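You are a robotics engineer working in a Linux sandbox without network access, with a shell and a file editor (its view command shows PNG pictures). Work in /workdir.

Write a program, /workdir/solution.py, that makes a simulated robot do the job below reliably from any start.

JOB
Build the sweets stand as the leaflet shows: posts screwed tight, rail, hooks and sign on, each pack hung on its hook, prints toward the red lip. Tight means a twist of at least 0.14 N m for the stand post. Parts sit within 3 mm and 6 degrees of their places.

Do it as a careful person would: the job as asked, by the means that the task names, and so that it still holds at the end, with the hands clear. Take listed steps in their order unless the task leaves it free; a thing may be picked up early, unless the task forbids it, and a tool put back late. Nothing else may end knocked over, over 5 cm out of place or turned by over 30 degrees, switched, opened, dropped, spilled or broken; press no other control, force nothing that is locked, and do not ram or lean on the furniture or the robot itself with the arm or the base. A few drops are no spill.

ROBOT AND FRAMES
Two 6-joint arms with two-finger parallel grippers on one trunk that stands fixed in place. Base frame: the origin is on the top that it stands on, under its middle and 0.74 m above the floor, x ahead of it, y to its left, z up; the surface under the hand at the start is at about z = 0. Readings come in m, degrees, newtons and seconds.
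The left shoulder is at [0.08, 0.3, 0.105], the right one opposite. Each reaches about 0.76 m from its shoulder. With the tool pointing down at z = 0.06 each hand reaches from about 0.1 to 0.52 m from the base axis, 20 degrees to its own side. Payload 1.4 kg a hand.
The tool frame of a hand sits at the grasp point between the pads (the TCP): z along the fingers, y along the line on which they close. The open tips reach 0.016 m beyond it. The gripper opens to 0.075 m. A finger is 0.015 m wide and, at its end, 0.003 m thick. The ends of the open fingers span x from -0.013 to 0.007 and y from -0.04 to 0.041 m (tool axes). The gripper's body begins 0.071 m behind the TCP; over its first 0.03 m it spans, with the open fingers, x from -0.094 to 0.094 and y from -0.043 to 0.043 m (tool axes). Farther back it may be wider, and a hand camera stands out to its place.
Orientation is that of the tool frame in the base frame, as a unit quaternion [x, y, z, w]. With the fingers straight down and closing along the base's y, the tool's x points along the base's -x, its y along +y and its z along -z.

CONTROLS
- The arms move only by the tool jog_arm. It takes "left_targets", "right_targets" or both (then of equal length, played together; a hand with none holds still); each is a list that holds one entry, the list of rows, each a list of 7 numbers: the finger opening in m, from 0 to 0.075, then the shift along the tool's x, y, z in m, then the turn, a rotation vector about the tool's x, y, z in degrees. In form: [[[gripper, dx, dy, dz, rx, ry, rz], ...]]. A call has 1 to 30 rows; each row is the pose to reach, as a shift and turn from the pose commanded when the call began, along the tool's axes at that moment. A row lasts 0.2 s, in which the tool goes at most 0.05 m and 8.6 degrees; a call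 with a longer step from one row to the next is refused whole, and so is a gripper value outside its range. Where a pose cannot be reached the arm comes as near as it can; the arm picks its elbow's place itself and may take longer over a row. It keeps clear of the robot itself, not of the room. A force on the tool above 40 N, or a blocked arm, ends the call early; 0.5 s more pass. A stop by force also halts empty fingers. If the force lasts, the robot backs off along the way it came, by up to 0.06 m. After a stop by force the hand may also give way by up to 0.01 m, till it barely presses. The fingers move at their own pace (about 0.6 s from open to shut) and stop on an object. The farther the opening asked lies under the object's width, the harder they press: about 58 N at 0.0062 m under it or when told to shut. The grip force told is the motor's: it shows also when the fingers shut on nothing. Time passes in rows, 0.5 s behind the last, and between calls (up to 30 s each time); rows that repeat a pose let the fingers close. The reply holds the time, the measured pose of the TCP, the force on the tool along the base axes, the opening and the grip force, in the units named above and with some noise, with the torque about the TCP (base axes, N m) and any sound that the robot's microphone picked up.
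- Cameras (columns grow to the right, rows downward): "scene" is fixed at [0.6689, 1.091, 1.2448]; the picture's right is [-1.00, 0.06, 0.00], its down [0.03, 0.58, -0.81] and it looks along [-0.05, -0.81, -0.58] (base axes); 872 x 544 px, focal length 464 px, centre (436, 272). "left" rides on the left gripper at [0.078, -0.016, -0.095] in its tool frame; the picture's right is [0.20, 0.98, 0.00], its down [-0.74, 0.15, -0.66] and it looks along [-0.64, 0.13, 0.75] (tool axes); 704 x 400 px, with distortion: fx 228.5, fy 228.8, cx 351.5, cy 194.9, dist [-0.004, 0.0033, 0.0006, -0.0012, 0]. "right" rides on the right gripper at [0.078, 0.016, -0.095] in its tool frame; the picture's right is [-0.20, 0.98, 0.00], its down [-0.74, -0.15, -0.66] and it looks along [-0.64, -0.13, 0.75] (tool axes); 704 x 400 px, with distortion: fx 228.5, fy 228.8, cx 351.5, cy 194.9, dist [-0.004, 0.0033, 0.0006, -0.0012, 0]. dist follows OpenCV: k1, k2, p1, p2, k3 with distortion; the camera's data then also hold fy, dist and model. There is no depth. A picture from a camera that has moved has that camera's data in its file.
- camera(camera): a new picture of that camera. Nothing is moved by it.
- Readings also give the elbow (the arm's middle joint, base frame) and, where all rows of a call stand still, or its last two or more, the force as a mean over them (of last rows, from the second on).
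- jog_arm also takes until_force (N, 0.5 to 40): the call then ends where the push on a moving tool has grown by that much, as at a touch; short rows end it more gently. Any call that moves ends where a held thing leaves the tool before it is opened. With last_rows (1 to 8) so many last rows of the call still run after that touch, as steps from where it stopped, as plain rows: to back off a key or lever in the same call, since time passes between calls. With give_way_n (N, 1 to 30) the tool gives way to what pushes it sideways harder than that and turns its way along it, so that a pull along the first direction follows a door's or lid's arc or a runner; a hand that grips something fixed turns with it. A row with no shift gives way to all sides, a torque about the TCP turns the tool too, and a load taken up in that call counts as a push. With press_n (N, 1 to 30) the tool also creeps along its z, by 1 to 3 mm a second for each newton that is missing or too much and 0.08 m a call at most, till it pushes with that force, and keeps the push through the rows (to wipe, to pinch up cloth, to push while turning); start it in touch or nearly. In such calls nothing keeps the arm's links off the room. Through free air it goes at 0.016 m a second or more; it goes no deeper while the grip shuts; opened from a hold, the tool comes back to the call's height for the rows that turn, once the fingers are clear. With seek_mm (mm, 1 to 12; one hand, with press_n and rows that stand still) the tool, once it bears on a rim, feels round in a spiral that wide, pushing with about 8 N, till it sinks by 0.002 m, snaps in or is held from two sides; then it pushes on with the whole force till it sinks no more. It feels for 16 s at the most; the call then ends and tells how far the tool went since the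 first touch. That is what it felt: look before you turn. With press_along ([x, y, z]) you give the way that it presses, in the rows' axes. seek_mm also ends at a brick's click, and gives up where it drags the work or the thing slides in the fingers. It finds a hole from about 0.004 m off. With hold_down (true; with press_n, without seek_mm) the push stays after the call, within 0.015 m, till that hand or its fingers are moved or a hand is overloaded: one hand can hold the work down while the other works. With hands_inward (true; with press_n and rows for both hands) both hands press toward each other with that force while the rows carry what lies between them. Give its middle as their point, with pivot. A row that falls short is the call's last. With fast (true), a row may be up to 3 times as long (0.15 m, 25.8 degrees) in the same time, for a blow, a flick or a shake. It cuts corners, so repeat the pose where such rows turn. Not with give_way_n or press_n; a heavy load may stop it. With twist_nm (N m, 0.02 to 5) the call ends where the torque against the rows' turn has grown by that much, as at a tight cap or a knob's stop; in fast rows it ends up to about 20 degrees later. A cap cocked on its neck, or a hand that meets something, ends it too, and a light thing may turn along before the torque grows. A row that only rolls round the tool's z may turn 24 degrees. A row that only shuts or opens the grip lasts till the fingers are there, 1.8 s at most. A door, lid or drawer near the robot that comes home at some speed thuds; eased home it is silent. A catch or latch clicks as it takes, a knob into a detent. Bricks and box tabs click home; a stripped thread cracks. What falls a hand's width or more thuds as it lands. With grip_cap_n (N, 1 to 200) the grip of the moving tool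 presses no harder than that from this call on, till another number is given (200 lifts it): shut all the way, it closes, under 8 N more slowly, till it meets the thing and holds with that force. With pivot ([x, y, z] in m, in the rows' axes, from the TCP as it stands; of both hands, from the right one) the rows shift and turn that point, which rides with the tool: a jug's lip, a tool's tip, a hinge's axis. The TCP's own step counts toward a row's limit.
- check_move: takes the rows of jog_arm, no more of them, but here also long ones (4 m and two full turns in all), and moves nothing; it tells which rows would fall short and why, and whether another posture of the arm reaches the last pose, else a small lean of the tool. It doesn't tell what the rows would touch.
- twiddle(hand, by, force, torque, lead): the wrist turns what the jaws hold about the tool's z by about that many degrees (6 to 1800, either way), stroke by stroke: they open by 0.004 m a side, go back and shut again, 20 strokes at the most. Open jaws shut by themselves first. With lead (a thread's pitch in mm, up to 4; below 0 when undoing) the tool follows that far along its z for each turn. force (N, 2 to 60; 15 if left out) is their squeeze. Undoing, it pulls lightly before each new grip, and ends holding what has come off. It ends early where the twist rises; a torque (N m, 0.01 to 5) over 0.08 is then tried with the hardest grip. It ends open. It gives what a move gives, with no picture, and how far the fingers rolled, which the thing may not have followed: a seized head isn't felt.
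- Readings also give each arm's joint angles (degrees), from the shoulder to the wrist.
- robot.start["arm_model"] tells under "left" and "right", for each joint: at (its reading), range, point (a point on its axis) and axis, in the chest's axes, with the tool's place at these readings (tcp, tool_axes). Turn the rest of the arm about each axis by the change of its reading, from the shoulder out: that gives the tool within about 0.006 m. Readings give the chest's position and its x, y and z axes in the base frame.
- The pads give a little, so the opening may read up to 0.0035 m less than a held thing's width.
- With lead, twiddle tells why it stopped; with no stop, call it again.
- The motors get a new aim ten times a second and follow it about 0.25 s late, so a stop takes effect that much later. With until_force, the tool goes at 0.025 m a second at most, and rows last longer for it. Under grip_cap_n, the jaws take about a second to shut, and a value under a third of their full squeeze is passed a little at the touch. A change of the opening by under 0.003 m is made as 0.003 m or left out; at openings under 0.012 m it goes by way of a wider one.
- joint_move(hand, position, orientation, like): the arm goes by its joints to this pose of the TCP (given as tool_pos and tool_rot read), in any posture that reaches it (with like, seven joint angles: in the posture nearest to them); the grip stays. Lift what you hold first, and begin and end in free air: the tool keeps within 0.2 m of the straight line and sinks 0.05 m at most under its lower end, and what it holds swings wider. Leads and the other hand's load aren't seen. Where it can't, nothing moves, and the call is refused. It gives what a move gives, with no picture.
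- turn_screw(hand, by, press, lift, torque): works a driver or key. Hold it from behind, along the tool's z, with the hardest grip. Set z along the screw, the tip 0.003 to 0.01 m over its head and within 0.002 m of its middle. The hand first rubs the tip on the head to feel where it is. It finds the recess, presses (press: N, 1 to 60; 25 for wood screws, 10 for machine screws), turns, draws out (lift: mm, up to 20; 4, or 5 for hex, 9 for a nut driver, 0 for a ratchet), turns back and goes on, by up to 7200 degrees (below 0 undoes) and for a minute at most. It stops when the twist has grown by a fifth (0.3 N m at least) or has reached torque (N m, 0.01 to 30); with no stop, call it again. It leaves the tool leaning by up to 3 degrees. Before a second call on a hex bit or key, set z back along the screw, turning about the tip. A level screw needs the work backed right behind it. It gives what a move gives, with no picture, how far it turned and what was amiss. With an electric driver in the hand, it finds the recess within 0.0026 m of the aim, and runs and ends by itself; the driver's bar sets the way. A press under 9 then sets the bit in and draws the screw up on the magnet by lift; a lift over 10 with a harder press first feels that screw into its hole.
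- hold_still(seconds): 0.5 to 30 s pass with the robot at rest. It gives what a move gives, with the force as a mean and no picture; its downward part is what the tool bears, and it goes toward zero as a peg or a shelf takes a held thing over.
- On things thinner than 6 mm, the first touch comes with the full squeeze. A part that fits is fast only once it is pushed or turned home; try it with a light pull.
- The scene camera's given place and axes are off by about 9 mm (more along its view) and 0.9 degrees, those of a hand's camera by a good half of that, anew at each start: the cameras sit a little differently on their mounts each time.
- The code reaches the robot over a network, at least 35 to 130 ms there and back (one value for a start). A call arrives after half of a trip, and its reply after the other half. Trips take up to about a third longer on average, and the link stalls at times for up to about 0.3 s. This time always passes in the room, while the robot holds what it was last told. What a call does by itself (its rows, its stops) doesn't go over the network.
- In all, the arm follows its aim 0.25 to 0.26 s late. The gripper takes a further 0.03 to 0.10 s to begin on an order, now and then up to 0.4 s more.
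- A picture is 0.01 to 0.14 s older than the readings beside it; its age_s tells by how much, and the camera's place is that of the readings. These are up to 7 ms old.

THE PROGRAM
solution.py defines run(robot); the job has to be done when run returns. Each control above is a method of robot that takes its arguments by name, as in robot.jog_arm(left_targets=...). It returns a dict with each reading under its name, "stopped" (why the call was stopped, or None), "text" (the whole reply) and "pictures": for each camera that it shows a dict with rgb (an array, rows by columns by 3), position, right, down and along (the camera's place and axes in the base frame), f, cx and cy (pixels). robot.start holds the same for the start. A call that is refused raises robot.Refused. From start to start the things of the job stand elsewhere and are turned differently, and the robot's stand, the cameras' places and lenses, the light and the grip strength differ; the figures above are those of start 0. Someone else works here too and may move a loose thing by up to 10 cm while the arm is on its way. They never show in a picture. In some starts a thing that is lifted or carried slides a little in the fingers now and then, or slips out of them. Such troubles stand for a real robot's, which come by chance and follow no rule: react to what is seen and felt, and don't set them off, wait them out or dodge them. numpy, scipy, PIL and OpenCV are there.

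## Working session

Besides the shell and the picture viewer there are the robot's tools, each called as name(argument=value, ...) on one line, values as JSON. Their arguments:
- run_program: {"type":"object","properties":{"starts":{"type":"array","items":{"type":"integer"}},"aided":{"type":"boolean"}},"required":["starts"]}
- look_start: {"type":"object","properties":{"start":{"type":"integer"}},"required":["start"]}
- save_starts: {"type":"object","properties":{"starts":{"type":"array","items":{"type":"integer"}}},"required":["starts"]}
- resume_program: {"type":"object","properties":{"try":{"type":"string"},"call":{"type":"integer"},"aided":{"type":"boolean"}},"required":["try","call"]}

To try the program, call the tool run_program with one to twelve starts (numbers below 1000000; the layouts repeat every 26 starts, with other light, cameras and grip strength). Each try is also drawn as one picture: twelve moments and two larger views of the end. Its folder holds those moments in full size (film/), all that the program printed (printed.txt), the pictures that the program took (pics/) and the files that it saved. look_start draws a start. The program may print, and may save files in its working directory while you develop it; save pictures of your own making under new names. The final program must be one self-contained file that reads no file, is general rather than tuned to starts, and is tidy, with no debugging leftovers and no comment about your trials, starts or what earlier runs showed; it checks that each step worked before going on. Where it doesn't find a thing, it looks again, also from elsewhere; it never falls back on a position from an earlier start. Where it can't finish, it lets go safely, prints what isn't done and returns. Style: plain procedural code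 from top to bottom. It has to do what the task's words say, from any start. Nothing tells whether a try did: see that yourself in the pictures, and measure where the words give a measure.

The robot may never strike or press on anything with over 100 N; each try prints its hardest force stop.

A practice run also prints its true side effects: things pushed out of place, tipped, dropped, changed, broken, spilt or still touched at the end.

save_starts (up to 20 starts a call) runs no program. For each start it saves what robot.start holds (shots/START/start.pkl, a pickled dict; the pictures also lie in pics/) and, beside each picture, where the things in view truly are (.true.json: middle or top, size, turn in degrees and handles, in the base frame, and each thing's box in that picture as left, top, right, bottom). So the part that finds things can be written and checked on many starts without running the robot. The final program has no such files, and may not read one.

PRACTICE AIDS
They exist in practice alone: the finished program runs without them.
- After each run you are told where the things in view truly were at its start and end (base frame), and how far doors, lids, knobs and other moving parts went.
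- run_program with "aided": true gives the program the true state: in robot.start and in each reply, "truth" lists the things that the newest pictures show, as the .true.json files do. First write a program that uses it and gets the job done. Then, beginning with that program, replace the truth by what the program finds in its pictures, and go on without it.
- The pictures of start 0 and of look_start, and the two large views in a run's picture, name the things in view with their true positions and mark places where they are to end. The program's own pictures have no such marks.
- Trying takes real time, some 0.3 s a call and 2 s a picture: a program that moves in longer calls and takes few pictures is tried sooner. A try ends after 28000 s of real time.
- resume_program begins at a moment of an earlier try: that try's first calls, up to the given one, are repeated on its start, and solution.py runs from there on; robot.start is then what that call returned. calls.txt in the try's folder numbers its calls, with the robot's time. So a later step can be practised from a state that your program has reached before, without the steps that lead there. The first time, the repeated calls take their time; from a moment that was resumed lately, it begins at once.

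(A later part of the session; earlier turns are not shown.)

```bash
cd /workdir/dev; cat src/60_moves.py
```

```text
# ---------------------------------------------------------------- moving and looking

ROOMY = 0.03
LOOKOUTS = np.array([(54, 3, 83, 84, 98, 38), (42, 8, 80, 84, 81, -47), (43, 2, 88, 86, 90, -92),
                     (24, -7, 99, 86, 70, -66), (5, -5, 95, 80, 90, -85), (16, -11, 98, 86, 91, 16)]) * DEG
PARKED = np.array([1, 5, 84, 73, 90, 1]) * DEG


def attitude(heading, pitch):
    """The tool pointing down with its camera looking along the heading, then raised toward it by the pitch."""
    return turn(y=180 - pitch, z=heading)


def other_hand(hand):
    return HANDS[1 - HANDS.index(hand)]


def reach(hand, goal):
    """Joint readings for a pose of the tool, or None where it is out of reach."""
    arm = arms[hand]
    for seed in (arm.q, LOOKOUTS[1], LOOKOUTS[0]):
        q, miss = solve(hand, goal, seed)
        if miss < 0.3 * MM:
            return q
    return None


def obstacles(hand, ignore=()):
    """Points on all that a hand must keep clear of."""
    other = other_hand(hand)
    solids = hand_solids(true_chain(other, PARKED)[0] if other in ignore else pose(other), arms[other].width)
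    for name in KIND:
        if name in value and parent[name] != hand and name not in ignore:
            solids += [(one, pose(name)) for one in SHAPES[KIND[name]].solids + seat_of(name)]
    return np.concatenate([apply(X, one.skin) for one, X in solids])


def clearance(solids, cloud, board=True):
    """The least gap between the solids and the obstacles or the board, as far as ROOMY."""
    least = ROOMY
    for one, X in solids:
        corners = apply(X, one.corners)
        low, high = corners.min(0), corners.max(0)
        near = cloud[((cloud > low - least) & (cloud < high + least)).all(1)]
        least = min(least, low[2] - BOARD_TOP if board else least, -inside(one, apply(inverse(X), near)).max(initial=-ROOMY))
    return least


def with_load(hand, T, width):
    """The solids of a hand at the pose T and of what it holds."""
    name = arms[hand].holds
    load = [(one, T @ value[name]) for one in SHAPES[KIND[name]].solids] if name else []
    return hand_solids(T, width) + load


def raised(hand, q, height):
    """Joint readings near q with the tool at that height or above. The tool leans where it must."""
    T = true_chain(hand, q)[0]
    return solve(hand, shift(z=max(0, height - T[2, 3])) @ T, q, care=0.02)[0]


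def room_at(hand, q, cloud):
    arm = arms[hand]
    return clearance(with_load(hand, true_chain(hand, q)[0], max(arm.width, arm.grip)), cloud)


def plan(hand, goal):
    """A way to these joint readings: straight if that is free, else over the top."""
    arm, cloud = arms[hand], obstacles(hand)
    enough = min(20 * MM, room_at(hand, arm.q, cloud) - 2 * MM, room_at(hand, goal, cloud) - 2 * MM)
    lowest = min(true_chain(hand, q)[0][2, 3] for q in (arm.q, goal))
    best = -np.inf, None
    for height in lowest + np.arange(0, 0.3, 0.025):
        way = [arm.q, raised(hand, arm.q, height), raised(hand, goal, height), goal]
        legs = [np.linspace(a, b, int(np.abs(b - a).max() / (2.5 * DEG)) + 2) for a, b in zip(way, way[1:])]
        ends = min(room_at(hand, q, cloud) for q in np.r_[legs[0], legs[2]])
        middle = min(room_at(hand, q, cloud) for q in legs[1])
        if ends >= enough and middle >= (20 * MM if len(legs[1]) > 4 else enough):
            return way[1:]
        best = max(best, (min(ends, middle), way[1:]), key=lambda found: found[0])
    dlog("tight way", best[0], enough)  # DEV
    if best[0] < min(enough, 5 * MM):
        raise Trouble(f"there is no free way for the {hand} hand")
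    return best[1]


def travel(robot, hand, goal):
    """Goes through free air to joint readings, and makes sure of each corner of the way before it goes on."""
    regain_aim(robot, hand)
    for corner in plan(hand, goal):
        for tries in range(5):
            distance, angle = apart(true_chain(hand, corner)[0], pose(hand))
            if distance + 0.1 * angle < (3 + 2 * tries) * MM:
                break
            if tries == 4 or drive(robot, hand, [corner])["stopped"]:
                check_grip(hand)
                raise Trouble(f"the {hand} hand was held up on its way")


def glide(robot, hand, goal, pace=0.012, **options):
    """Moves the tool along a straight line."""
    start, q, way = pose(hand), arms[hand].q, []
    count = int(apart(start, goal)[0] / 0.015) + 1
    for i in range(count):
        q = solve(hand, between(start, goal, (i + 1) / count), q)[0]
        way.append(q)
    return drive(robot, hand, way, pace, **options)


def set_grip(robot, hand, opening, **options):
    arms[hand].grip = opening
    return send(robot, hand, [arms[hand].aim] * 2, **options)


def loose_parts():
    return [name for name in KIND if parent.get(name) is None or name not in value]


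def look(robot, hand, wanted=()):
    """Takes a picture with that hand's camera and takes in what it shows."""
    picture = robot.camera(camera=hand)["pictures"][hand]
    dev_state(hand, wanted, picture)  # DEV
    view = make_view(hand, picture)
    if arms[hand].width > OPEN - 1.5 * MM:
        calibrate_mount(view)
    study(view, [name for name in loose_parts() if name in wanted or name not in value])
    dev_view(view)  # DEV
    return view


def park(robot, hand):
    if np.abs(arms[hand].q - PARKED).max() > 5 * DEG:
        travel(robot, hand, PARKED)


def views_around(robot, wanted):
    """Pictures from one lookout after another, taken by the hands that are free."""
    for hand in sorted(HANDS, key=lambda hand: np.abs(arms[hand].q - PARKED).max() < 5 * DEG):
        if arms[hand].holds:
            continue
        for q in LOOKOUTS[[1, 2, 0, 3, 4, 5]]:
            cloud = obstacles(hand)
            q = next((high for high in (raised(hand, q, height) for height in (0, 0.2, 0.24))
                      if room_at(hand, high, cloud) > 25 * MM), None)
            if q is not None:
                travel(robot, hand, q)
                yield look(robot, hand, wanted)
        park(robot, hand)


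def survey(robot):
    """Both hands look over the bench from several sides. That finds the parts and shows what is off in the arms."""
    for hand in HANDS:
        calibrate_mount(make_view(hand, robot.start["pictures"][hand]))
        drive(robot, hand, [PARKED])
        regain_aim(robot, hand)
    for hand in HANDS:
        for q in LOOKOUTS:
            drive(robot, hand, [np.minimum(q, usable_range(hand)[1] - 2 * DEG)])
            look(robot, hand, KIND)
        drive(robot, hand, [PARKED])
```

```bash
cd /workdir/dev; cat src/70_handling.py
```

```text
# ---------------------------------------------------------------- taking and placing

HOVER = 30 * MM
LEANING = [attitude(heading, pitch) for pitch in (10, 16, 20, 23, 26, 30) for heading in (-90, 90)]


def handling(tips, attitudes, width, opening, squeeze=200):
    """How a kind of part is held: where the fingertips go (mm) and how the tool may stand, in the part's frame."""
    grasps = [shift(*np.multiply(tip, MM)) @ way @ inverse(TIP) for way in attitudes for tip in tips]
    return SimpleNamespace(grasps=grasps, width=width * MM, opening=opening * MM, squeeze=squeeze)


HANDLING = {"post": handling([(0, 0, 72)], [attitude(heading, 0) for heading in range(0, 360, 30)], 26, 48),
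            "rail": handling([(0, 0, 6)], LEANING, 30, 48),
            "hook": handling([(0, 0, 12.5)], LEANING, 18, 28),
            "sign": handling([(-11.7, 0, 34)], LEANING, 3, 22),
            **{colour + " pack": handling([(0, 20.5, 74)], LEANING, 3, 20, 20) for colour in PACKS}}
blocked = []


def ease(hand, goal, opening, cloud, lift):
    """From 0 to 1: how much room the joints and the hand have at a pose and above it. 0 if it won't do."""
    (low, high), least = usable_range(hand), 1
    for T in (shift(z=lift) @ goal, goal):
        q = reach(hand, T)
        if q is None:
            return 0
        least = min(least, np.minimum(q - low, high - q).min() / (4 * DEG))
    least = min(least, np.interp(q[ELBOW], (30 * DEG, 60 * DEG), (0.5, 1)))
    solids = hand_solids(goal, opening)
    room = min(clearance(solids, cloud, board=False), clearance(solids, cloud) * 3)
    return min(least, np.interp(room, (MM, 3 * MM, 10 * MM), (0, 0.6, 1)))


def awkwardness(hand, T):
    """From 0 to about 1: how far the tool stands from the shoulder, leans, and looks away from the bench's middle."""
    outward = T[:3, 3] - apply(arms[hand].chest, arms[hand].points[0])
    inward = unit(np.array([0.3, 0, T[2, 3]]) - T[:3, 3])
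    return np.linalg.norm(outward[:2]) + (1 + T[2, 2]) + 0.1 * (1 + T[:3, 0] @ inward)


def merit(hand, goal, opening, cloud, lift):
    return ease(hand, goal, opening, cloud, lift) * (1 - 0.25 * awkwardness(hand, goal))


def choose_grasp(names, places, lift):
    """The part, hand, grasp and place that leave the most room both where the part is and where it goes."""
    how, options = HANDLING[KIND[names[0]]], []
    for hand in HANDS:
        clouds = {name: obstacles(hand, [name, other_hand(hand)]) for name in names}
        for grasp in how.grasps:
            here, name = max((merit(hand, pose(name) @ grasp, how.opening, clouds[name], HOVER)
                              * 0.5 ** sum(apart(pose(name) @ grasp, T)[1] < 2 * DEG for T, who in blocked if who == name),
                              name) for name in names)
            options += [(here * merit(hand, pose("foot") @ place @ grasp, how.opening, clouds[name], lift),
                         name, hand, grasp, place) for place in places if here > 0]
    best = max(options, key=lambda option: option[0], default=[0])
    if best[0] <= 0:
        raise Trouble(f"no hand can bring the {KIND[names[0]]} to its place")
    return best[1:]


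def forget(name):
    value.pop(name, None)
    parent[name] = None


def find(robot, kind):
    """The loose parts of a kind whose place is known. If there is none, the hands look around for one."""
    wanted = [name for name in loose_parts() if KIND[name] == kind]
    if not any(name in value for name in wanted):
        next((view for view in views_around(robot, wanted) if set(wanted) & set(view.fits)), None)
    if not any(name in value for name in wanted):
        raise Trouble(f"the {kind} is nowhere to be seen")
    return [name for name in wanted if name in value]


def check_still_there(robot, hand, name):
    """Looks whether a loose part lies where the hand is heading for."""
    aimed = pose(name)
    for doubt in (1, 3):
        loosen(name, spread((doubt, doubt, 0), (0, 0, 1.5 * doubt)), frame(aimed[:3, :3].T))
        if name in look(robot, hand, [name]).fits or name not in value:
            break
    else:
        forget(name)
    if name not in value or apart(aimed, pose(name))[0] > 6 * MM or apart(aimed, pose(name))[1] > 8 * DEG:
        raise Trouble(f"the {name} is not where the hand reached for it")


def settle(robot, hand, goal, within=0.7 * MM):
    """Moves the fingertips to a pose, and tells by how much they still miss it."""
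    for tries in range(6):
        glide(robot, hand, goal)
        miss = np.linalg.norm(apply(pose(hand), TIP[:3, 3]) - apply(goal, TIP[:3, 3]))
        if miss < within * (1 + 0.2 * tries) or (tries >= 2 and miss > 4 * MM):
            break
    return miss


def grips(hand, name):
    return -2 * MM < HANDLING[KIND[name]].width - arms[hand].width < min(4 * MM, HANDLING[KIND[name]].width - MM)


def pick(robot, hand, name, grasp):
    """Takes a loose part and lifts it."""
    how = HANDLING[KIND[name]]
    set_grip(robot, hand, how.opening)
    depth = SHAPES[KIND[name]].corners[:, 2].max() - apply(grasp, TIP[:3, 3])[2]
    travel(robot, hand, solve(hand, shift(z=depth + 15 * MM) @ pose(name) @ grasp, reach(hand, pose(name) @ grasp))[0])
    check_still_there(robot, hand, name)
    settle(robot, hand, shift(z=depth + 3 * MM) @ pose(name) @ grasp, 1.5 * MM)
    check_still_there(robot, hand, name)
    glide(robot, hand, shift(z=3 * MM) @ pose(name) @ grasp)
    check_still_there(robot, hand, name)
    if settle(robot, hand, pose(name) @ grasp) > 2.5 * MM:
        blocked.append((pose(name) @ grasp, name))
        raise Trouble(f"the {hand} hand did not get down to the {name}")
    dlog("grasp off", mmdeg(inverse(pose(name) @ grasp) @ pose(hand)))  # DEV
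    set_grip(robot, hand, 0, grip_cap_n=how.squeeze)
    dlog("width", arms[hand].width)  # DEV
    if not grips(hand, name):
        set_grip(robot, hand, how.opening)
        raise Trouble(f"the fingers missed the {name}")
    take_hold(hand, name, grasp)
    rise(robot, hand, HOVER)


def take_hold(hand, name, grasp):
    """The pads centre the part between them and turn it flat to them."""
    hand_over(name, hand)
    arms[hand].holds = name
    axes = grasp @ PINCH
    loosen(name, spread((0.4, 1.5, 0.3), (1.5, 0.5, 3)), axes)
    insist(name, hand, inverse(grasp), turned_spread(spread((50, 0.4, 50), (0.7, 50, 1.5)), axes))


def check_grip(hand):
    name = arms[hand].holds
    if name and not grips(hand, name):
        arms[hand].holds = None
        forget(name)
        raise Trouble(f"the {name} has slipped out of the fingers")


def watch(robot, hand):
    """Looks at what the hand holds and at the stand."""
    name = arms[hand].holds
    check_grip(hand)
    for slide in (0.3, 8):
        let_slide(name, slide, slide)
        view = look(robot, hand, ["foot"])
        dlog("inhand", name, mmdeg(value[name]), dev_truth(robot, hand))  # DEV
        if name in view.fits:
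            return view
    raise Trouble(f"the {name} is not in the hand as it should be")


def tool_for(name, place):
    """Where the tool has to be for the part that it holds to lie at a place of the stand."""
    return pose("foot") @ place @ inverse(value[name])


def fetch(robot, kind, places, lift):
    """Takes a part of a kind, unless a hand has one, and carries it over the best of its places."""
    hand = next((hand for hand in HANDS if arms[hand].holds), None)
    if hand is None:
        name, hand, grasp, place = choose_grasp(find(robot, kind), places, lift)
        dlog("FETCH", name, hand, mmdeg(grasp), "pitch %.0f" % (np.arccos(-grasp[2, 2]) / DEG))  # DEV
        park(robot, other_hand(hand))
        pick(robot, hand, name, grasp)
        places = [place]
    name = arms[hand].holds
    watch(robot, hand)
    place = min(places, key=lambda place: solve(hand, tool_for(name, place), LOOKOUTS[1])[1])
    seed = reach(hand, tool_for(name, place))
    travel(robot, hand, solve(hand, tool_for(name, shift(z=lift) @ place), LOOKOUTS[1] if seed is None else seed)[0])
    watch(robot, hand)
    return name, hand, place


def offsets(name, place, points):
    """How far these points of the part (mm) lie from where they belong, in the stand's axes."""
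    points = np.multiply(points, MM)
    return apply(relative(name, "foot")[0], points) - apply(place, points)


def line_up(robot, hand, place, points, within, along=2):
    """Brings the held part to a place until a picture shows its points in line with it."""
    name = arms[hand].holds

    def miss():
        off = np.abs(offsets(name, place, points))
        dlog("off", (offsets(name, place, points) / MM).round(1).tolist(), mmdeg(inverse(place) @ relative(name, "foot")[0]))  # DEV
        return max(off[:, along].max() / (2.5 * MM), np.linalg.norm(np.delete(off, along, 1), axis=1).max() / within)

    for allowed in (1, 1, 1.25, 1.5, 2):
        for _ in range(5):
            glide(robot, hand, tool_for(name, place))
            check_grip(hand)
            if miss() < allowed:
                break
        watch(robot, hand)
        if miss() < 1.2 * allowed:
            return
    raise Trouble(f"the {name} does not get in line with its place")


def ease_in(robot, hand, place, distances, points, way=(0, 0, 1)):
    """Moves the held part toward a place step by step, and tells how far out (mm, along the way) it has stayed."""
    name, lagged = arms[hand].holds, False
    for distance in distances:
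        glide(robot, hand, tool_for(name, shift(*np.multiply(way, distance * MM)) @ place), pace=0.004, free=False)
        check_grip(hand)
        out = offsets(name, place, points) @ way / MM
        dlog("ease", distance, (offsets(name, place, points) / MM).round(1).tolist(), arms[hand].force)  # DEV
        if out.mean() > distance + (3 if lagged else 5):
            break
        lagged = out.mean() > distance + 1.5
    return out.mean()


def seek(robot, hand):
    """Feels round for the hole under the held part, and pushes the part in."""
    reply = send(robot, hand, [arms[hand].aim] * 4, press_n=8, seek_mm=5, press_along=(-pose(hand)[2, :3]).tolist())
    dlog("seek", [v for k, v in reply.items() if "went" in k])  # DEV
    regain_aim(robot, hand)
    check_grip(hand)


def let_go(robot, hand):
    """Opens the fingers. From now on the part rides with the stand."""
    arm = arms[hand]
    name, arm.holds = arm.holds, None
    hand_over(name, "foot")
    loosen(name, spread(1.5, 1.5))
    set_grip(robot, hand, HANDLING[KIND[name]].opening)


def rise(robot, hand, by):
    """Lifts the hand straight up as far as it can, and lets it lean for the rest."""
    start = pose(hand)
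    for _ in range(3):
        way, done = [arms[hand].q], pose(hand)[2, 3] - start[2, 3]
        if done > by - 5 * MM:
            break
        for height in np.linspace(done, by, int((by - done) / 0.01) + 2)[1:]:
            way.append(solve(hand, shift(z=height) @ start, way[-1], care=0.05)[0])
        drive(robot, hand, way[1:], pace=0.008)
    regain_aim(robot, hand)
```

```bash
cd /workdir/dev; cat src/80_job.py src/90_dev.py; cat r.sh rp.py build.py
```

```text
# ---------------------------------------------------------------- the steps of the leaflet

RAIL_AT = shift(STUD_X * MM, 0, (PLATE + POST_BODY) * MM)
ON_RAIL = shift(z=RAIL_HEIGHT * MM) @ RAIL_AT
ENDS = [(0, STUD_Y, 0), (0, -STUD_Y, 0)]
TIGHT = 0.2
HANG_X, PACK_HOLE, HOLE_PLAY = 38.7, 83, 3
HOOK_TIPPED = shift(9 * MM) @ turn(y=5) @ shift(-9 * MM)


def part_at(kind, place):
    """The part of that kind which has been put at a place of the stand, if any."""
    return next((name for name in KIND if KIND[name] == kind and parent.get(name) == "foot"
                 and apart(value[name], place)[0] < 20 * MM), None)


def seen_at(robot, hand, name, place, play):
    """Looks at a part that should be at a place of the stand to within its play, and tells how far off it is."""
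    assume(name, place, play, on="foot")
    if name not in look(robot, hand, ["foot"]).fits:
        rise(robot, hand, HOVER)
        if not any(name in view.fits for view in views_around(robot, ["foot"])):
            forget(name)
            raise Trouble(f"the {name} is not at its place")
    dlog("SEEN", name, mmdeg(inverse(place) @ value[name]), "+-", mmdeg(np.sqrt(np.diag(cov)[SLOT[name]])))  # DEV
    return as_nudge(inverse(place) @ value[name])


def hold_foot(robot, hand, side):
    """Presses the foot down, well away from the stud on that side."""
    cloud = obstacles(hand, ["foot"])
    spots = [shift(0, -side * y * MM, PLATE * MM) @ attitude(heading, 0) @ inverse(TIP)
             for y in (110, 80, 50) for heading in range(0, 360, 30)]
    merits = [merit(hand, pose("foot") @ spot, 0, cloud, HOVER)
              * clearance(hand_solids(pose("foot") @ shift(z=HOVER) @ spot, 0), cloud) for spot in spots]
    if max(merits) <= 0:
        raise Trouble("there is no room to hold the foot down")
    spot = spots[np.argmax(merits)]
    set_grip(robot, hand, 0, grip_cap_n=200)
    travel(robot, hand, solve(hand, pose("foot") @ shift(z=HOVER) @ spot, reach(hand, pose("foot") @ spot))[0])
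    look(robot, hand, ["foot"])
    glide(robot, hand, pose("foot") @ shift(z=2 * MM) @ spot)
    send(robot, hand, [arms[hand].aim] * 8, press_n=12, hold_down=True)


def wrist_stroke(hand, axis):
    """Joint readings for the longest clockwise turn, up to half a turn, that the tool can make about an upright axis."""
    arm, cloud = arms[hand], obstacles(hand, KIND)
    x, y = -(inverse(axis) @ pose(hand))[:2, 0]
    heading, sides = np.arctan2(y, x) / DEG, []
    for step in (6.5, -6.5):
        q, side = arm.q, []
        for i in range(1, 28):
            goal = axis @ attitude(heading + i * step, 0)
            q, miss = solve(hand, goal, q, margin=2.5 * DEG)
            if miss > 0.2 * MM or clearance(hand_solids(goal, OPEN), cloud) < 15 * MM:
                break
            side.append(q)
        sides.append(side)
    back = sides[0][:max(14, 27 - len(sides[1]))][::-1]
    return back, ([solve(hand, axis @ attitude(heading, 0), arm.q)[0]] + sides[1])[:28 - len(back)]


def screw_tight(robot, hand, name, stud):
    """Turns a post stroke by stroke, until it is seen to be down and has stopped the wrist twice in a row."""
    axis = pose("foot") @ stud @ shift(z=HANDLING["post"].grasps[0][2, 3] + 2 * MM)
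    back, ahead = wrist_stroke(hand, axis)
    stroke, at, stops, stopped = back + ahead, len(back), 0, False
    if len(stroke) < 8:
        raise Trouble("there is no room to turn the " + name)
    for _ in range(2500 // int(6.5 * len(stroke))):
        regain_aim(robot, hand)
        drive(robot, hand, stroke[at::-1])
        assume(name, stud, spread((0.1, 0.1, 3), 0.1), on="foot")
        down = name in look(robot, hand).fits and value[name][2, 3] < stud[2, 3] + 1.5 * MM
        stops = (stopped and down) * (1 + stops * (at < 5))
        dlog("stroke", at, len(stroke), stopped, mmdeg(inverse(stud) @ value[name]))  # DEV
        if stops == 2:
            return insist(name, "foot", stud, np.diag(spread(0.2, 0.1) ** 2))
        set_grip(robot, hand, 0, grip_cap_n=200)
        if not grips(hand, name):
            set_grip(robot, hand, HANDLING["post"].opening)
            forget(name)
            raise Trouble(f"the {name} is not on its stud")
        reply = drive(robot, hand, stroke[1:], free=False, first=[arms[hand].aim @ turn(z=3)], twist_nm=TIGHT)
        at, stopped = np.linalg.norm(np.array(stroke) - arms[hand].q, axis=1).argmin(), "torque" in (reply["stopped"] or "")
        set_grip(robot, hand, HANDLING["post"].opening)
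    raise Trouble(f"the {name} does not get tight")


def reach_over(robot, name, height):
    """Brings an open hand over a part of the stand, ready to take it again."""
    how = HANDLING[KIND[name]]
    clouds = {hand: obstacles(hand, [name, other_hand(hand)]) for hand in HANDS}
    best, hand, grasp = max(((merit(hand, pose(name) @ grasp, how.opening, clouds[hand], 5 * MM), hand, grasp)
                             for hand in HANDS for grasp in how.grasps), key=lambda option: option[0])
    if best <= 0:
        raise Trouble(f"no hand reaches the {name}")
    park(robot, other_hand(hand))
    set_grip(robot, hand, how.opening)
    travel(robot, hand, solve(hand, shift(z=height) @ pose(name) @ grasp, reach(hand, pose(name) @ grasp), care=0.05)[0])
    return hand, grasp


def fit_post(robot, side):
    stud = shift(STUD_X * MM, side * STUD_Y * MM, PLATE * MM)
    name = part_at("post", stud)
    if name:
        hand, grasp = reach_over(robot, name, 65 * MM)
        settle(robot, hand, pose(name) @ grasp, 1.5 * MM)
    else:
        name, hand, place = fetch(robot, "post", [stud @ turn(z=angle) for angle in range(0, 360, 30)], 25 * MM)
        line_up(robot, hand, shift(z=(STUD_TOP - PLATE + 3) * MM) @ place, [(0, 0, 0)], 0.7 * MM)
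        if ease_in(robot, hand, place, (9, 6, 4), [(0, 0, 0)]) > 8:
            seek(robot, hand)
            if offsets(name, place, [(0, 0, 0)])[0, 2] > 8 * MM:
                raise Trouble(f"the {name} did not go onto its stud")
        let_go(robot, hand)
    hold_foot(robot, other_hand(hand), side)
    screw_tight(robot, hand, name, stud)
    rise(robot, other_hand(hand), HOVER)
    rise(robot, hand, 2 * HOVER)


def lay_on_pins(robot, kind, places, mouth, back=0):
    """Lowers the rail or the sign onto both pins. The mouth is the height (mm) at which it may first touch."""
    name, hand, place = fetch(robot, kind, places, (mouth + 18) * MM)
    for aside in (0, 2.5, -2.5):
        aim = shift(-back * MM, aside * MM) @ place
        line_up(robot, hand, shift(z=(mouth + 5) * MM) @ aim, ENDS, 1 * MM)
        dev_save("over" + kind)  # DEV
        ease_in(robot, hand, aim, [mouth - 2, *range(mouth - 6, 0, -5), -1], ENDS)
        watch(robot, hand)
        dlog("DOWN", (offsets(name, place, ENDS) / MM).round(1).tolist())  # DEV
        if offsets(name, place, ENDS)[:, 2].max() < 8 * MM:
            break
    else:
        raise Trouble(f"the {name} did not go onto the pins")
    let_go(robot, hand)
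    rise(robot, hand, 45 * MM)
    off = seen_at(robot, hand, name, place, spread((0.4, 0.4, 2), (1, 0.5, 0.15)))
    if off[2] + abs(off[3]) * STUD_Y * MM > 5 * MM:
        hand_over(name, None)
        raise Trouble(f"the {name} is not down")
    insist(name, "foot", place, np.diag(spread((5, 5, 0.2), (0.05, 0.3, 5)) ** 2))


def fit_rail(robot):
    if not part_at("rail", RAIL_AT):
        lay_on_pins(robot, "rail", [RAIL_AT, RAIL_AT @ turn(z=180)], POST_TOP - POST_BODY)


def fit_sign(robot):
    if not part_at("sign", ON_RAIL):
        lay_on_pins(robot, "sign", [ON_RAIL], 18, back=0.7)


def fit_hook(robot, y):
    place, peg = shift(y=y * MM) @ ON_RAIL, [(0, 0, -PEG)]
    name = part_at("hook", place)
    if name:
        hand = reach_over(robot, name, 20 * MM)[0]
    else:
        name, hand, _ = fetch(robot, "hook", [place], 30 * MM)
        line_up(robot, hand, shift(z=(PEG + 4) * MM) @ place, peg, 0.8 * MM)
        if ease_in(robot, hand, place, (13, 10, 6, 1.5), peg) > 6:
            seek(robot, hand)
            if offsets(name, place, peg)[0, 2] > 6 * MM:
                raise Trouble(f"the {name} did not go into its hole")
            glide(robot, hand, shift(z=2 * MM) @ pose(hand), free=False)
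        let_go(robot, hand)
        rise(robot, hand, 20 * MM)
    for _ in range(4):
        off = seen_at(robot, hand, name, place, spread((0.4, 0.4, 3), (0.3, 0.5, 6)))
        if off[2] < 2.5 * MM and abs(off[5]) < 2.5 * DEG:
            return insist(name, "foot", place, np.diag(spread((5, 5, 0.2), 50) ** 2))
        value[name] = place
        hand, grasp = reach_over(robot, name, 20 * MM)
        settle(robot, hand, shift(z=9 * MM) @ pose(name) @ grasp)
        settle(robot, hand, shift(z=1 * MM) @ pose(name) @ grasp)
        set_grip(robot, hand, 0, grip_cap_n=20)
        set_grip(robot, hand, HANDLING["hook"].opening)
        rise(robot, hand, 20 * MM)
    raise Trouble(f"the {name} does not sit straight")


def hang_pack(robot, kind, y):
    hook = part_at("hook", shift(y=y * MM) @ ON_RAIL)
    along, hole = unit(ROD[1] - ROD[0]), [(0, 0, PACK_HOLE)]
    on_rod = ROD[0] + along * (HANG_X - ROD[0, 0]) / along[0]
    tip = np.linalg.norm(ROD[1] - on_rod)

    def threaded(out):
        """The pack's pose with the rod's line through the middle of its hole, that far out from where it is to hang."""
        return shift(*apply(value[hook], (on_rod + out * along) * MM) - (0, 0, PACK_HOLE * MM))

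    name, hand, _ = fetch(robot, kind, [threaded(tip + 22)], 0)
    try:
        line_up(robot, hand, threaded(tip + 6), hole, 0.9 * MM, along=0)
        line_up(robot, hand, threaded(tip + 5), hole, 0.9 * MM, along=0)
        dev_save("before" + name)  # DEV
        if ease_in(robot, hand, threaded(0), (tip - 6,), hole, along) > tip - 2.5 or hook not in watch(robot, hand).fits:
            raise Trouble(f"the rod did not go through the {name}")
        ease_in(robot, hand, threaded(0), (tip - 13, 1), hole, along)
        line_up(robot, hand, shift(z=-2 * MM) @ threaded(0), hole, 1 * MM)
    except Trouble:
        if arms[hand].holds:
            ease_in(robot, hand, threaded(0), (tip + 22,), hole, along)
        raise
    let_go(robot, hand)
    rise(robot, hand, 45 * MM)
    value[hook] = value[hook] @ HOOK_TIPPED
    loosen(hook, spread(0.3, (0.5, 1.5, 1.5)))
    seen_at(robot, hand, name, shift(z=-HOLE_PLAY * MM) @ threaded(0), spread((3, 1.5, 1), (2, 3, 5)))


def clear_up(robot):
    """After a trouble: both hands go up, with whatever they still hold."""
    for hand in HANDS:
        if arms[hand].holds and not grips(hand, arms[hand].holds):
            forget(arms[hand].holds)
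            arms[hand].holds = None
        if np.abs(arms[hand].q - PARKED).max() > 5 * DEG:
            rise(robot, hand, HOVER)


def put_down(robot, hand):
    """Lays what the hand holds on a free spot of the board."""
    name, cloud = arms[hand].holds, obstacles(hand)
    here = pose(hand)
    sunk = shift(z=BOARD_TOP + MM - apply(pose(name), SHAPES[KIND[name]].corners)[:, 2].min()) @ here
    goals = [shift(x - here[0, 3], y - here[1, 3]) @ sunk for x in (0.33, 0.37, 0.41) for y in np.arange(-0.3, 0.31, 0.05)]
    goal = max((goal for goal in goals if reach(hand, goal) is not None), default=None,
               key=lambda goal: clearance(with_load(hand, goal, OPEN), cloud, board=False))
    if goal is not None:
        travel(robot, hand, solve(hand, shift(z=HOVER) @ goal, reach(hand, goal))[0])
        glide(robot, hand, goal, pace=0.005, free=False)
        let_go(robot, hand)
        hand_over(name, None)
        rise(robot, hand, 2 * HOVER)


def attempt(robot, step, *arguments, tries=5):
    for _ in range(tries):
        try:
            step(robot, *arguments)
            return True
        except (Trouble, robot.Refused) as trouble:
            print("Trying again:", trouble)
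            dlog("TROUBLE", trouble, dev_truth(robot, "left", ""), dev_truth(robot, "right", ""))  # DEV
            dev_save(f"trouble{DEV.calls}")  # DEV
            clear_up(robot)
    return False


def withdraw(robot, hand):
    if arms[hand].holds:
        put_down(robot, hand)
    park(robot, hand)


STEPS = [("the left post", fit_post, 1), ("the right post", fit_post, -1), ("the rail", fit_rail),
         *[(f"the hook at {y} mm", fit_hook, y) for y in HOOK_Y[::-1]], ("the sign", fit_sign),
         *[(f"the {colour} pack", hang_pack, colour + " pack", y) for colour, y in zip(PACKS, HOOK_Y)]]


def build(robot, steps):
    for done, (_, *step) in enumerate(steps):
        dev_save(f"step{len(STEPS) - len(steps) + done}")  # DEV
        if not attempt(robot, *step):
            print("Not done:", ", ".join(label for label, *_ in steps[done:]))
            break
    for hand in HANDS:
        attempt(robot, withdraw, hand, tries=2)


def run(robot):
    robot = DevRobot(robot)  # DEV
    set_up_arms(robot.start)
    survey(robot)
    build(robot, STEPS)
# DEV{
DEV = SimpleNamespace(n=0, robot=None, calls=0, moves=[], last=None)


def dev_overlay(view, s=2):
    im = cv2.resize(np.clip(view.rgb, 0, 255).astype(np.uint8)[:, :, ::-1], None, fx=s, fy=s, interpolation=cv2.INTER_CUBIC)
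    for f in {**view.failed, **view.fits}.values():
        if f is None:
            continue
        for p, g, b in zip(f.line.pixels, f.good, f.line.border):
            cv2.circle(im, tuple(np.round(((p + .5) * s - .5) * 16).astype(int)), int(8 + 3 * s),
                       ((0, 255, 0) if b else (255, 255, 0)) if g else ((255, 0, 255) if b else (0, 128, 255)), -1, cv2.LINE_AA, 4)
    return np.ascontiguousarray(im[::-1, ::-1])


def dev_view(view):
    DEV.n += 1
    if DEV.robot is None:
        return
    cv2.imwrite(f"o{DEV.n:03d}.jpg", dev_overlay(view), [cv2.IMWRITE_JPEG_QUALITY, 88])
    short = lambda n: n[:2] + n[-1] if n[-1] != "k" else n[:3]
    dlog(f"o{DEV.n}", view.hand[0], *["%s%s:%.2f/%d" % ("*" * (n in view.searched), short(n), f.support, f.surprise) for n, f in view.fits.items()],
         "|", *["%s:%.2f/%d" % (short(n), f.support, f.surprise) for n, f in view.failed.items() if f])


def dev_state(hand, wanted, picture):
    picture = dict(picture, rgb=cv2.imencode(".png", picture["rgb"])[1])
    pickle.dump((DEV.calls, hand, list(wanted), value, parent, cov.astype(np.float64), arms, picture, DEV.last.get("truth")), open(f"s{DEV.n + 1:03d}.pkl", "wb"))


def dlog(*a):
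    if DEV.robot is not None:
        with open("log.txt", "a") as f:
            print(f"[{DEV.calls}]", *a, file=f)


def mmdeg(v):
    v = as_nudge(v) if np.ndim(v) == 2 else v
    return "(" + " ".join("%.1f" % x for x in np.r_[v[:3] / MM, v[3:] / DEG]) + ")"


def dev_save(tag):
    dlog("CHECKPOINT", tag)
    pickle.dump(DEV.moves, open("moves.pkl", "wb"))
    pickle.dump((DEV.calls, DEV.n, value, parent, cov, arms, facing, bench), open(f"cp_{tag.replace(' ', '')}.pkl", "wb"))


def dev_load(blob):
    DEV.calls, DEV.n, v, p, c, a, *more = pickle.loads(blob)
    facing.update(more[0] if more else {name: 2 for name in KIND})
    if more: vars(bench).update(vars(more[1]))
    value.update(v), parent.update(p), arms.update(a)
    cov[:] = c


def dev_truth(robot, hand, *names):
    if not names:
        return [(t["name"][:9], t["centre"], t["yaw"], t.get("tilt")) for t in DEV.last.get("truth", []) if np.linalg.norm(np.subtract(t["centre"], pose(hand)[:3, 3])) < 0.075]
    return [(t["name"][:9], t["centre"], t["yaw"], t.get("tilt")) for t in robot.camera(camera=hand).get("truth", []) if any(n in t["name"] for n in names) and "leaf" not in t["name"]]


class DevRobot:
    def __init__(self, robot):
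        self.robot, self.start, self.Refused = robot, robot.start, robot.Refused
        DEV.robot = self

    def __getattr__(self, name):
        def call(**k):
            try:
                r = getattr(self.robot, name)(**k)
            finally:
                DEV.calls += 1
            DEV.last = r
            opts = {a: b for a, b in k.items() if "targets" not in a and a not in ("position", "orientation", "like", "camera", "hand")}
            if name not in ("camera", "joint_move") and (opts or r.get("stopped") or "sound" in r["text"].lower() or "heard" in r["text"].lower()):
                keys = [key for key in r if key not in ("text", "pictures", "truth", "stopped") and not key.startswith(("left", "right", "chest"))]
                dlog(name, opts, r.get("stopped"), {key: r[key] for key in keys})
            return r
        return call
# DEV}
#!/bin/bash
# r.sh run tag 'statements' : build a resume program; prints the call number
cd /workdir/dev
cat > er.py <<E
def run(robot):
    dev_load(open('/workdir/runs/$1/cp_$2.pkl','rb').read());robot=DevRobot(robot)
    $3
E
./build.py $4 er.py
python -c "import pickle;print('call',pickle.load(open('/workdir/runs/$1/cp_$2.pkl','rb'))[0])"
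"""offline helpers"""
import sol, pickle, json, glob, cv2, numpy as np
from sol import *
np.set_printoptions(linewidth=200, suppress=True, precision=2)
def pic(run, call, hand):
    f=f'/workdir/runs/{run}/pics/{call:03d}_{hand}'
    p=json.load(open(f+'.json')); p['rgb']=cv2.imread(f+'.png')[:,:,::-1]; return p
def cp(run, tag):
    value.clear(); parent.clear(); dev_load(open(f'/workdir/runs/{run}/cp_{tag}.pkl','rb').read())
def state(run, n):
    """belief just before overlay n was studied -> view, wanted"""
    value.clear(); parent.clear()
    call,hand,wanted,v,p,c,a,picture,truth=pickle.load(open(f'/workdir/runs/{run}/s{n:03d}.pkl','rb'))
    value.update(v); parent.update(p); arms.update(a); cov[:]=c
    picture['rgb']=cv2.imdecode(picture['rgb'],1); facing.update({name:0 for name in KIND})
    view=make_view(hand,picture); view.truth=truth; view.call=call
    return view,[name for name in loose_parts() if name in wanted or name not in value]
def show(*views, half=None):
    I=[dev_overlay(v) for v in views]
    if len(I)>1:
        I=[cv2.resize(i,(704,400),interpolation=cv2.INTER_AREA) for i in I]
        if len(I)%2:I.append(I[0]*0)
        I=[np.vstack([np.hstack(I[i:i+2]) for i in range(0,len(I),2)])]
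    cv2.imwrite('/workdir/v/a.png',I[0])
#!/usr/bin/env python
"""build.py [extra.py] : dev build (extra replaces the run file); build.py final : strip DEV lines"""
import sys,glob,re,os
os.chdir(os.path.dirname(os.path.abspath(__file__)))
arg=sys.argv[1:] 
files=sorted(glob.glob('src/*.py'))
final=arg==['final']
src='\n\n\n'.join(open(f).read().strip('\n') for f in files)+'\n'
if final:
    src=re.sub(r'\n*# DEV\{.*?# DEV\}','',src,flags=re.S)
    src=''.join(l for l in src.splitlines(True) if '# DEV' not in l)
else:
    open('sol.py','w').write(src)
    for a in arg: src+='\n\n'+open(a).read()
open('../solution.py','w').write(src)
compile(src,'solution.py','exec')
print(len(src.splitlines()),'lines')
```

```bash
cd /workdir/runs; ls | tail -15; grep -h "|.*fot:" 040_start*/log.txt 039*/log.txt | head -40; grep -hc "^\[[0-9]*\] o[0-9]" 040_start*/log.txt | paste -sd+ | bc; cat ../dev/sub.py
```

```text
037_start16
038_start16
039_start10
040_start17
040_start18
040_start19
040_start20
040_start21
040_start22
040_start23
040_start24
040_start25
040_start26
040_start27
040_start28
[139] o35 l ral:1.00/5 sin:1.00/0 pur:1.00/1 po1:0.93/1 ho1:0.88/0 ho2:1.00/0 ho4:1.00/0 | fot:0.52/5 ho3:0.50/0
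[19] o7 r ral:1.00/4 sin:1.00/0 pur:1.00/0 gre:0.99/0 red:0.98/0 ho1:1.00/0 ho2:1.00/0 ho3:1.00/0 ho4:1.00/0 *fot:0.99/0 *yel:0.86/5 *po2:1.00/0 | fot:0.53/3
[207] o47 r ral:0.95/1 sin:1.00/3 po2:0.96/0 | fot:0.52/2
[502] o122 r ral:0.96/2 sin:0.98/6 yel:0.62/0 gre:0.95/0 ho2:0.85/3 ho3:1.00/0 ho4:0.92/0 | fot:0.50/4 pur:0.16/0
[214] o47 r ral:0.96/0 sin:1.00/3 po2:0.76/4 ho4:0.92/1 | fot:0.49/4
[434] o98 r sin:0.93/7 pur:0.89/1 po2:0.90/2 ho4:0.73/0 | fot:0.50/6 ral:0.48/0
[441] o100 r sin:1.00/8 pur:0.56/0 ho4:0.75/5 | fot:0.37/6 ral:0.50/3
[470] o107 r ral:0.92/1 sin:0.92/1 pur:0.86/1 yel:0.87/1 ho3:0.79/1 ho4:0.86/1 | fot:0.53/4 po2:0.22/1
[206] o47 r ral:0.95/1 sin:1.00/2 po2:0.75/1 ho4:0.93/1 | fot:0.52/2
[210] o47 r ral:1.00/2 sin:1.00/7 po2:0.85/2 ho3:0.93/1 ho4:1.00/0 | fot:0.49/9
[376] o85 r sin:0.88/4 po2:0.86/3 ho3:0.83/1 | fot:0.54/9 ho2:0.39/0
[391] o89 r sin:1.00/1 pur:0.74/2 yel:0.90/0 red:0.85/0 | fot:0.00/0 ral:0.02/0 po2:0.00/0 ho2:0.02/0 ho4:0.03/0
[397] o90 r sin:0.98/0 pur:0.72/2 yel:1.00/0 red:0.89/2 | fot:0.00/0 ral:0.04/0 ho2:0.07/0 ho4:0.01/0
[403] o91 r sin:1.00/0 pur:0.75/1 yel:0.90/0 red:0.85/0 | fot:0.00/0 ral:0.02/0 po2:0.00/0 ho2:0.07/0 ho4:0.04/0
[409] o92 r sin:1.00/0 pur:0.75/2 yel:1.00/0 red:0.88/1 | fot:0.00/0 ral:0.07/0 ho2:0.01/0 ho4:0.01/0
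[415] o93 r sin:1.00/0 pur:0.78/1 yel:0.89/0 red:0.93/0 *fot:0.76/2 | fot:0.00/0 ral:0.02/0 po2:0.00/0 ho2:0.01/0 ho4:0.02/0
[471] o109 r sin:0.94/16 pur:0.91/0 po2:1.00/6 ho3:0.72/3 | fot:0.53/2 ral:0.18/1
[397] o87 r sin:0.94/2 po2:0.91/4 ho2:0.67/0 ho4:0.79/1 | fot:0.55/5
[19] o7 r sin:1.00/2 pur:0.97/1 gre:0.98/0 red:0.92/0 po1:1.00/0 ho1:1.00/0 ho2:1.00/0 ho3:1.00/0 ho4:1.00/0 *fot:0.98/0 *ral:1.00/0 *yel:0.89/0 | fot:0.30/1 ral:0.41/1
[19] o7 r ral:1.00/5 sin:1.00/1 pur:0.97/4 red:0.87/1 po1:1.00/3 po2:1.00/0 ho1:1.00/1 ho2:1.00/0 ho3:1.00/0 ho4:1.00/0 *fot:0.99/0 *yel:0.91/2 gre:0.83/2 | fot:0.40/4
[215] o50 r ral:0.86/0 sin:1.00/3 | fot:0.14/0
[212] o48 r ral:0.99/0 sin:1.00/4 po1:0.72/1 | fot:0.54/2
[230] o51 r ral:0.98/0 sin:1.00/5 | fot:0.14/4
[442] o98 r ral:0.94/5 sin:0.98/4 pur:0.98/1 po1:0.98/1 ho4:0.97/3 | fot:0.48/7
[16] o6 l ral:1.00/0 sin:1.00/0 ho1:1.00/0 ho3:0.97/0 ho4:1.00/2 *fot:1.00/2 ho2:0.68/0 | fot:0.32/6
[19] o7 r ral:1.00/2 sin:1.00/1 red:0.90/2 ho1:1.00/0 ho2:1.00/0 ho3:1.00/0 ho4:1.00/0 *fot:0.99/1 *yel:0.79/0 *gre:0.97/0 | fot:0.31/3
[218] o50 r ral:1.00/0 sin:1.00/0 | fot:0.31/6
def sub(f,a,b,n=1):
    f='/workdir/dev/src/'+f
    s=open(f).read(); assert s.count(a)>=1,(f,a); open(f,'w').write(s.replace(a,b) if n==0 else s.replace(a,b,n))
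def between(f,a,b,new):
    f='/workdir/dev/src/'+f
    s=open(f).read(); i=s.index(a); j=s.index(b,i+1) if b else len(s)
    open(f,'w').write(s[:i]+new+s[j:])
```

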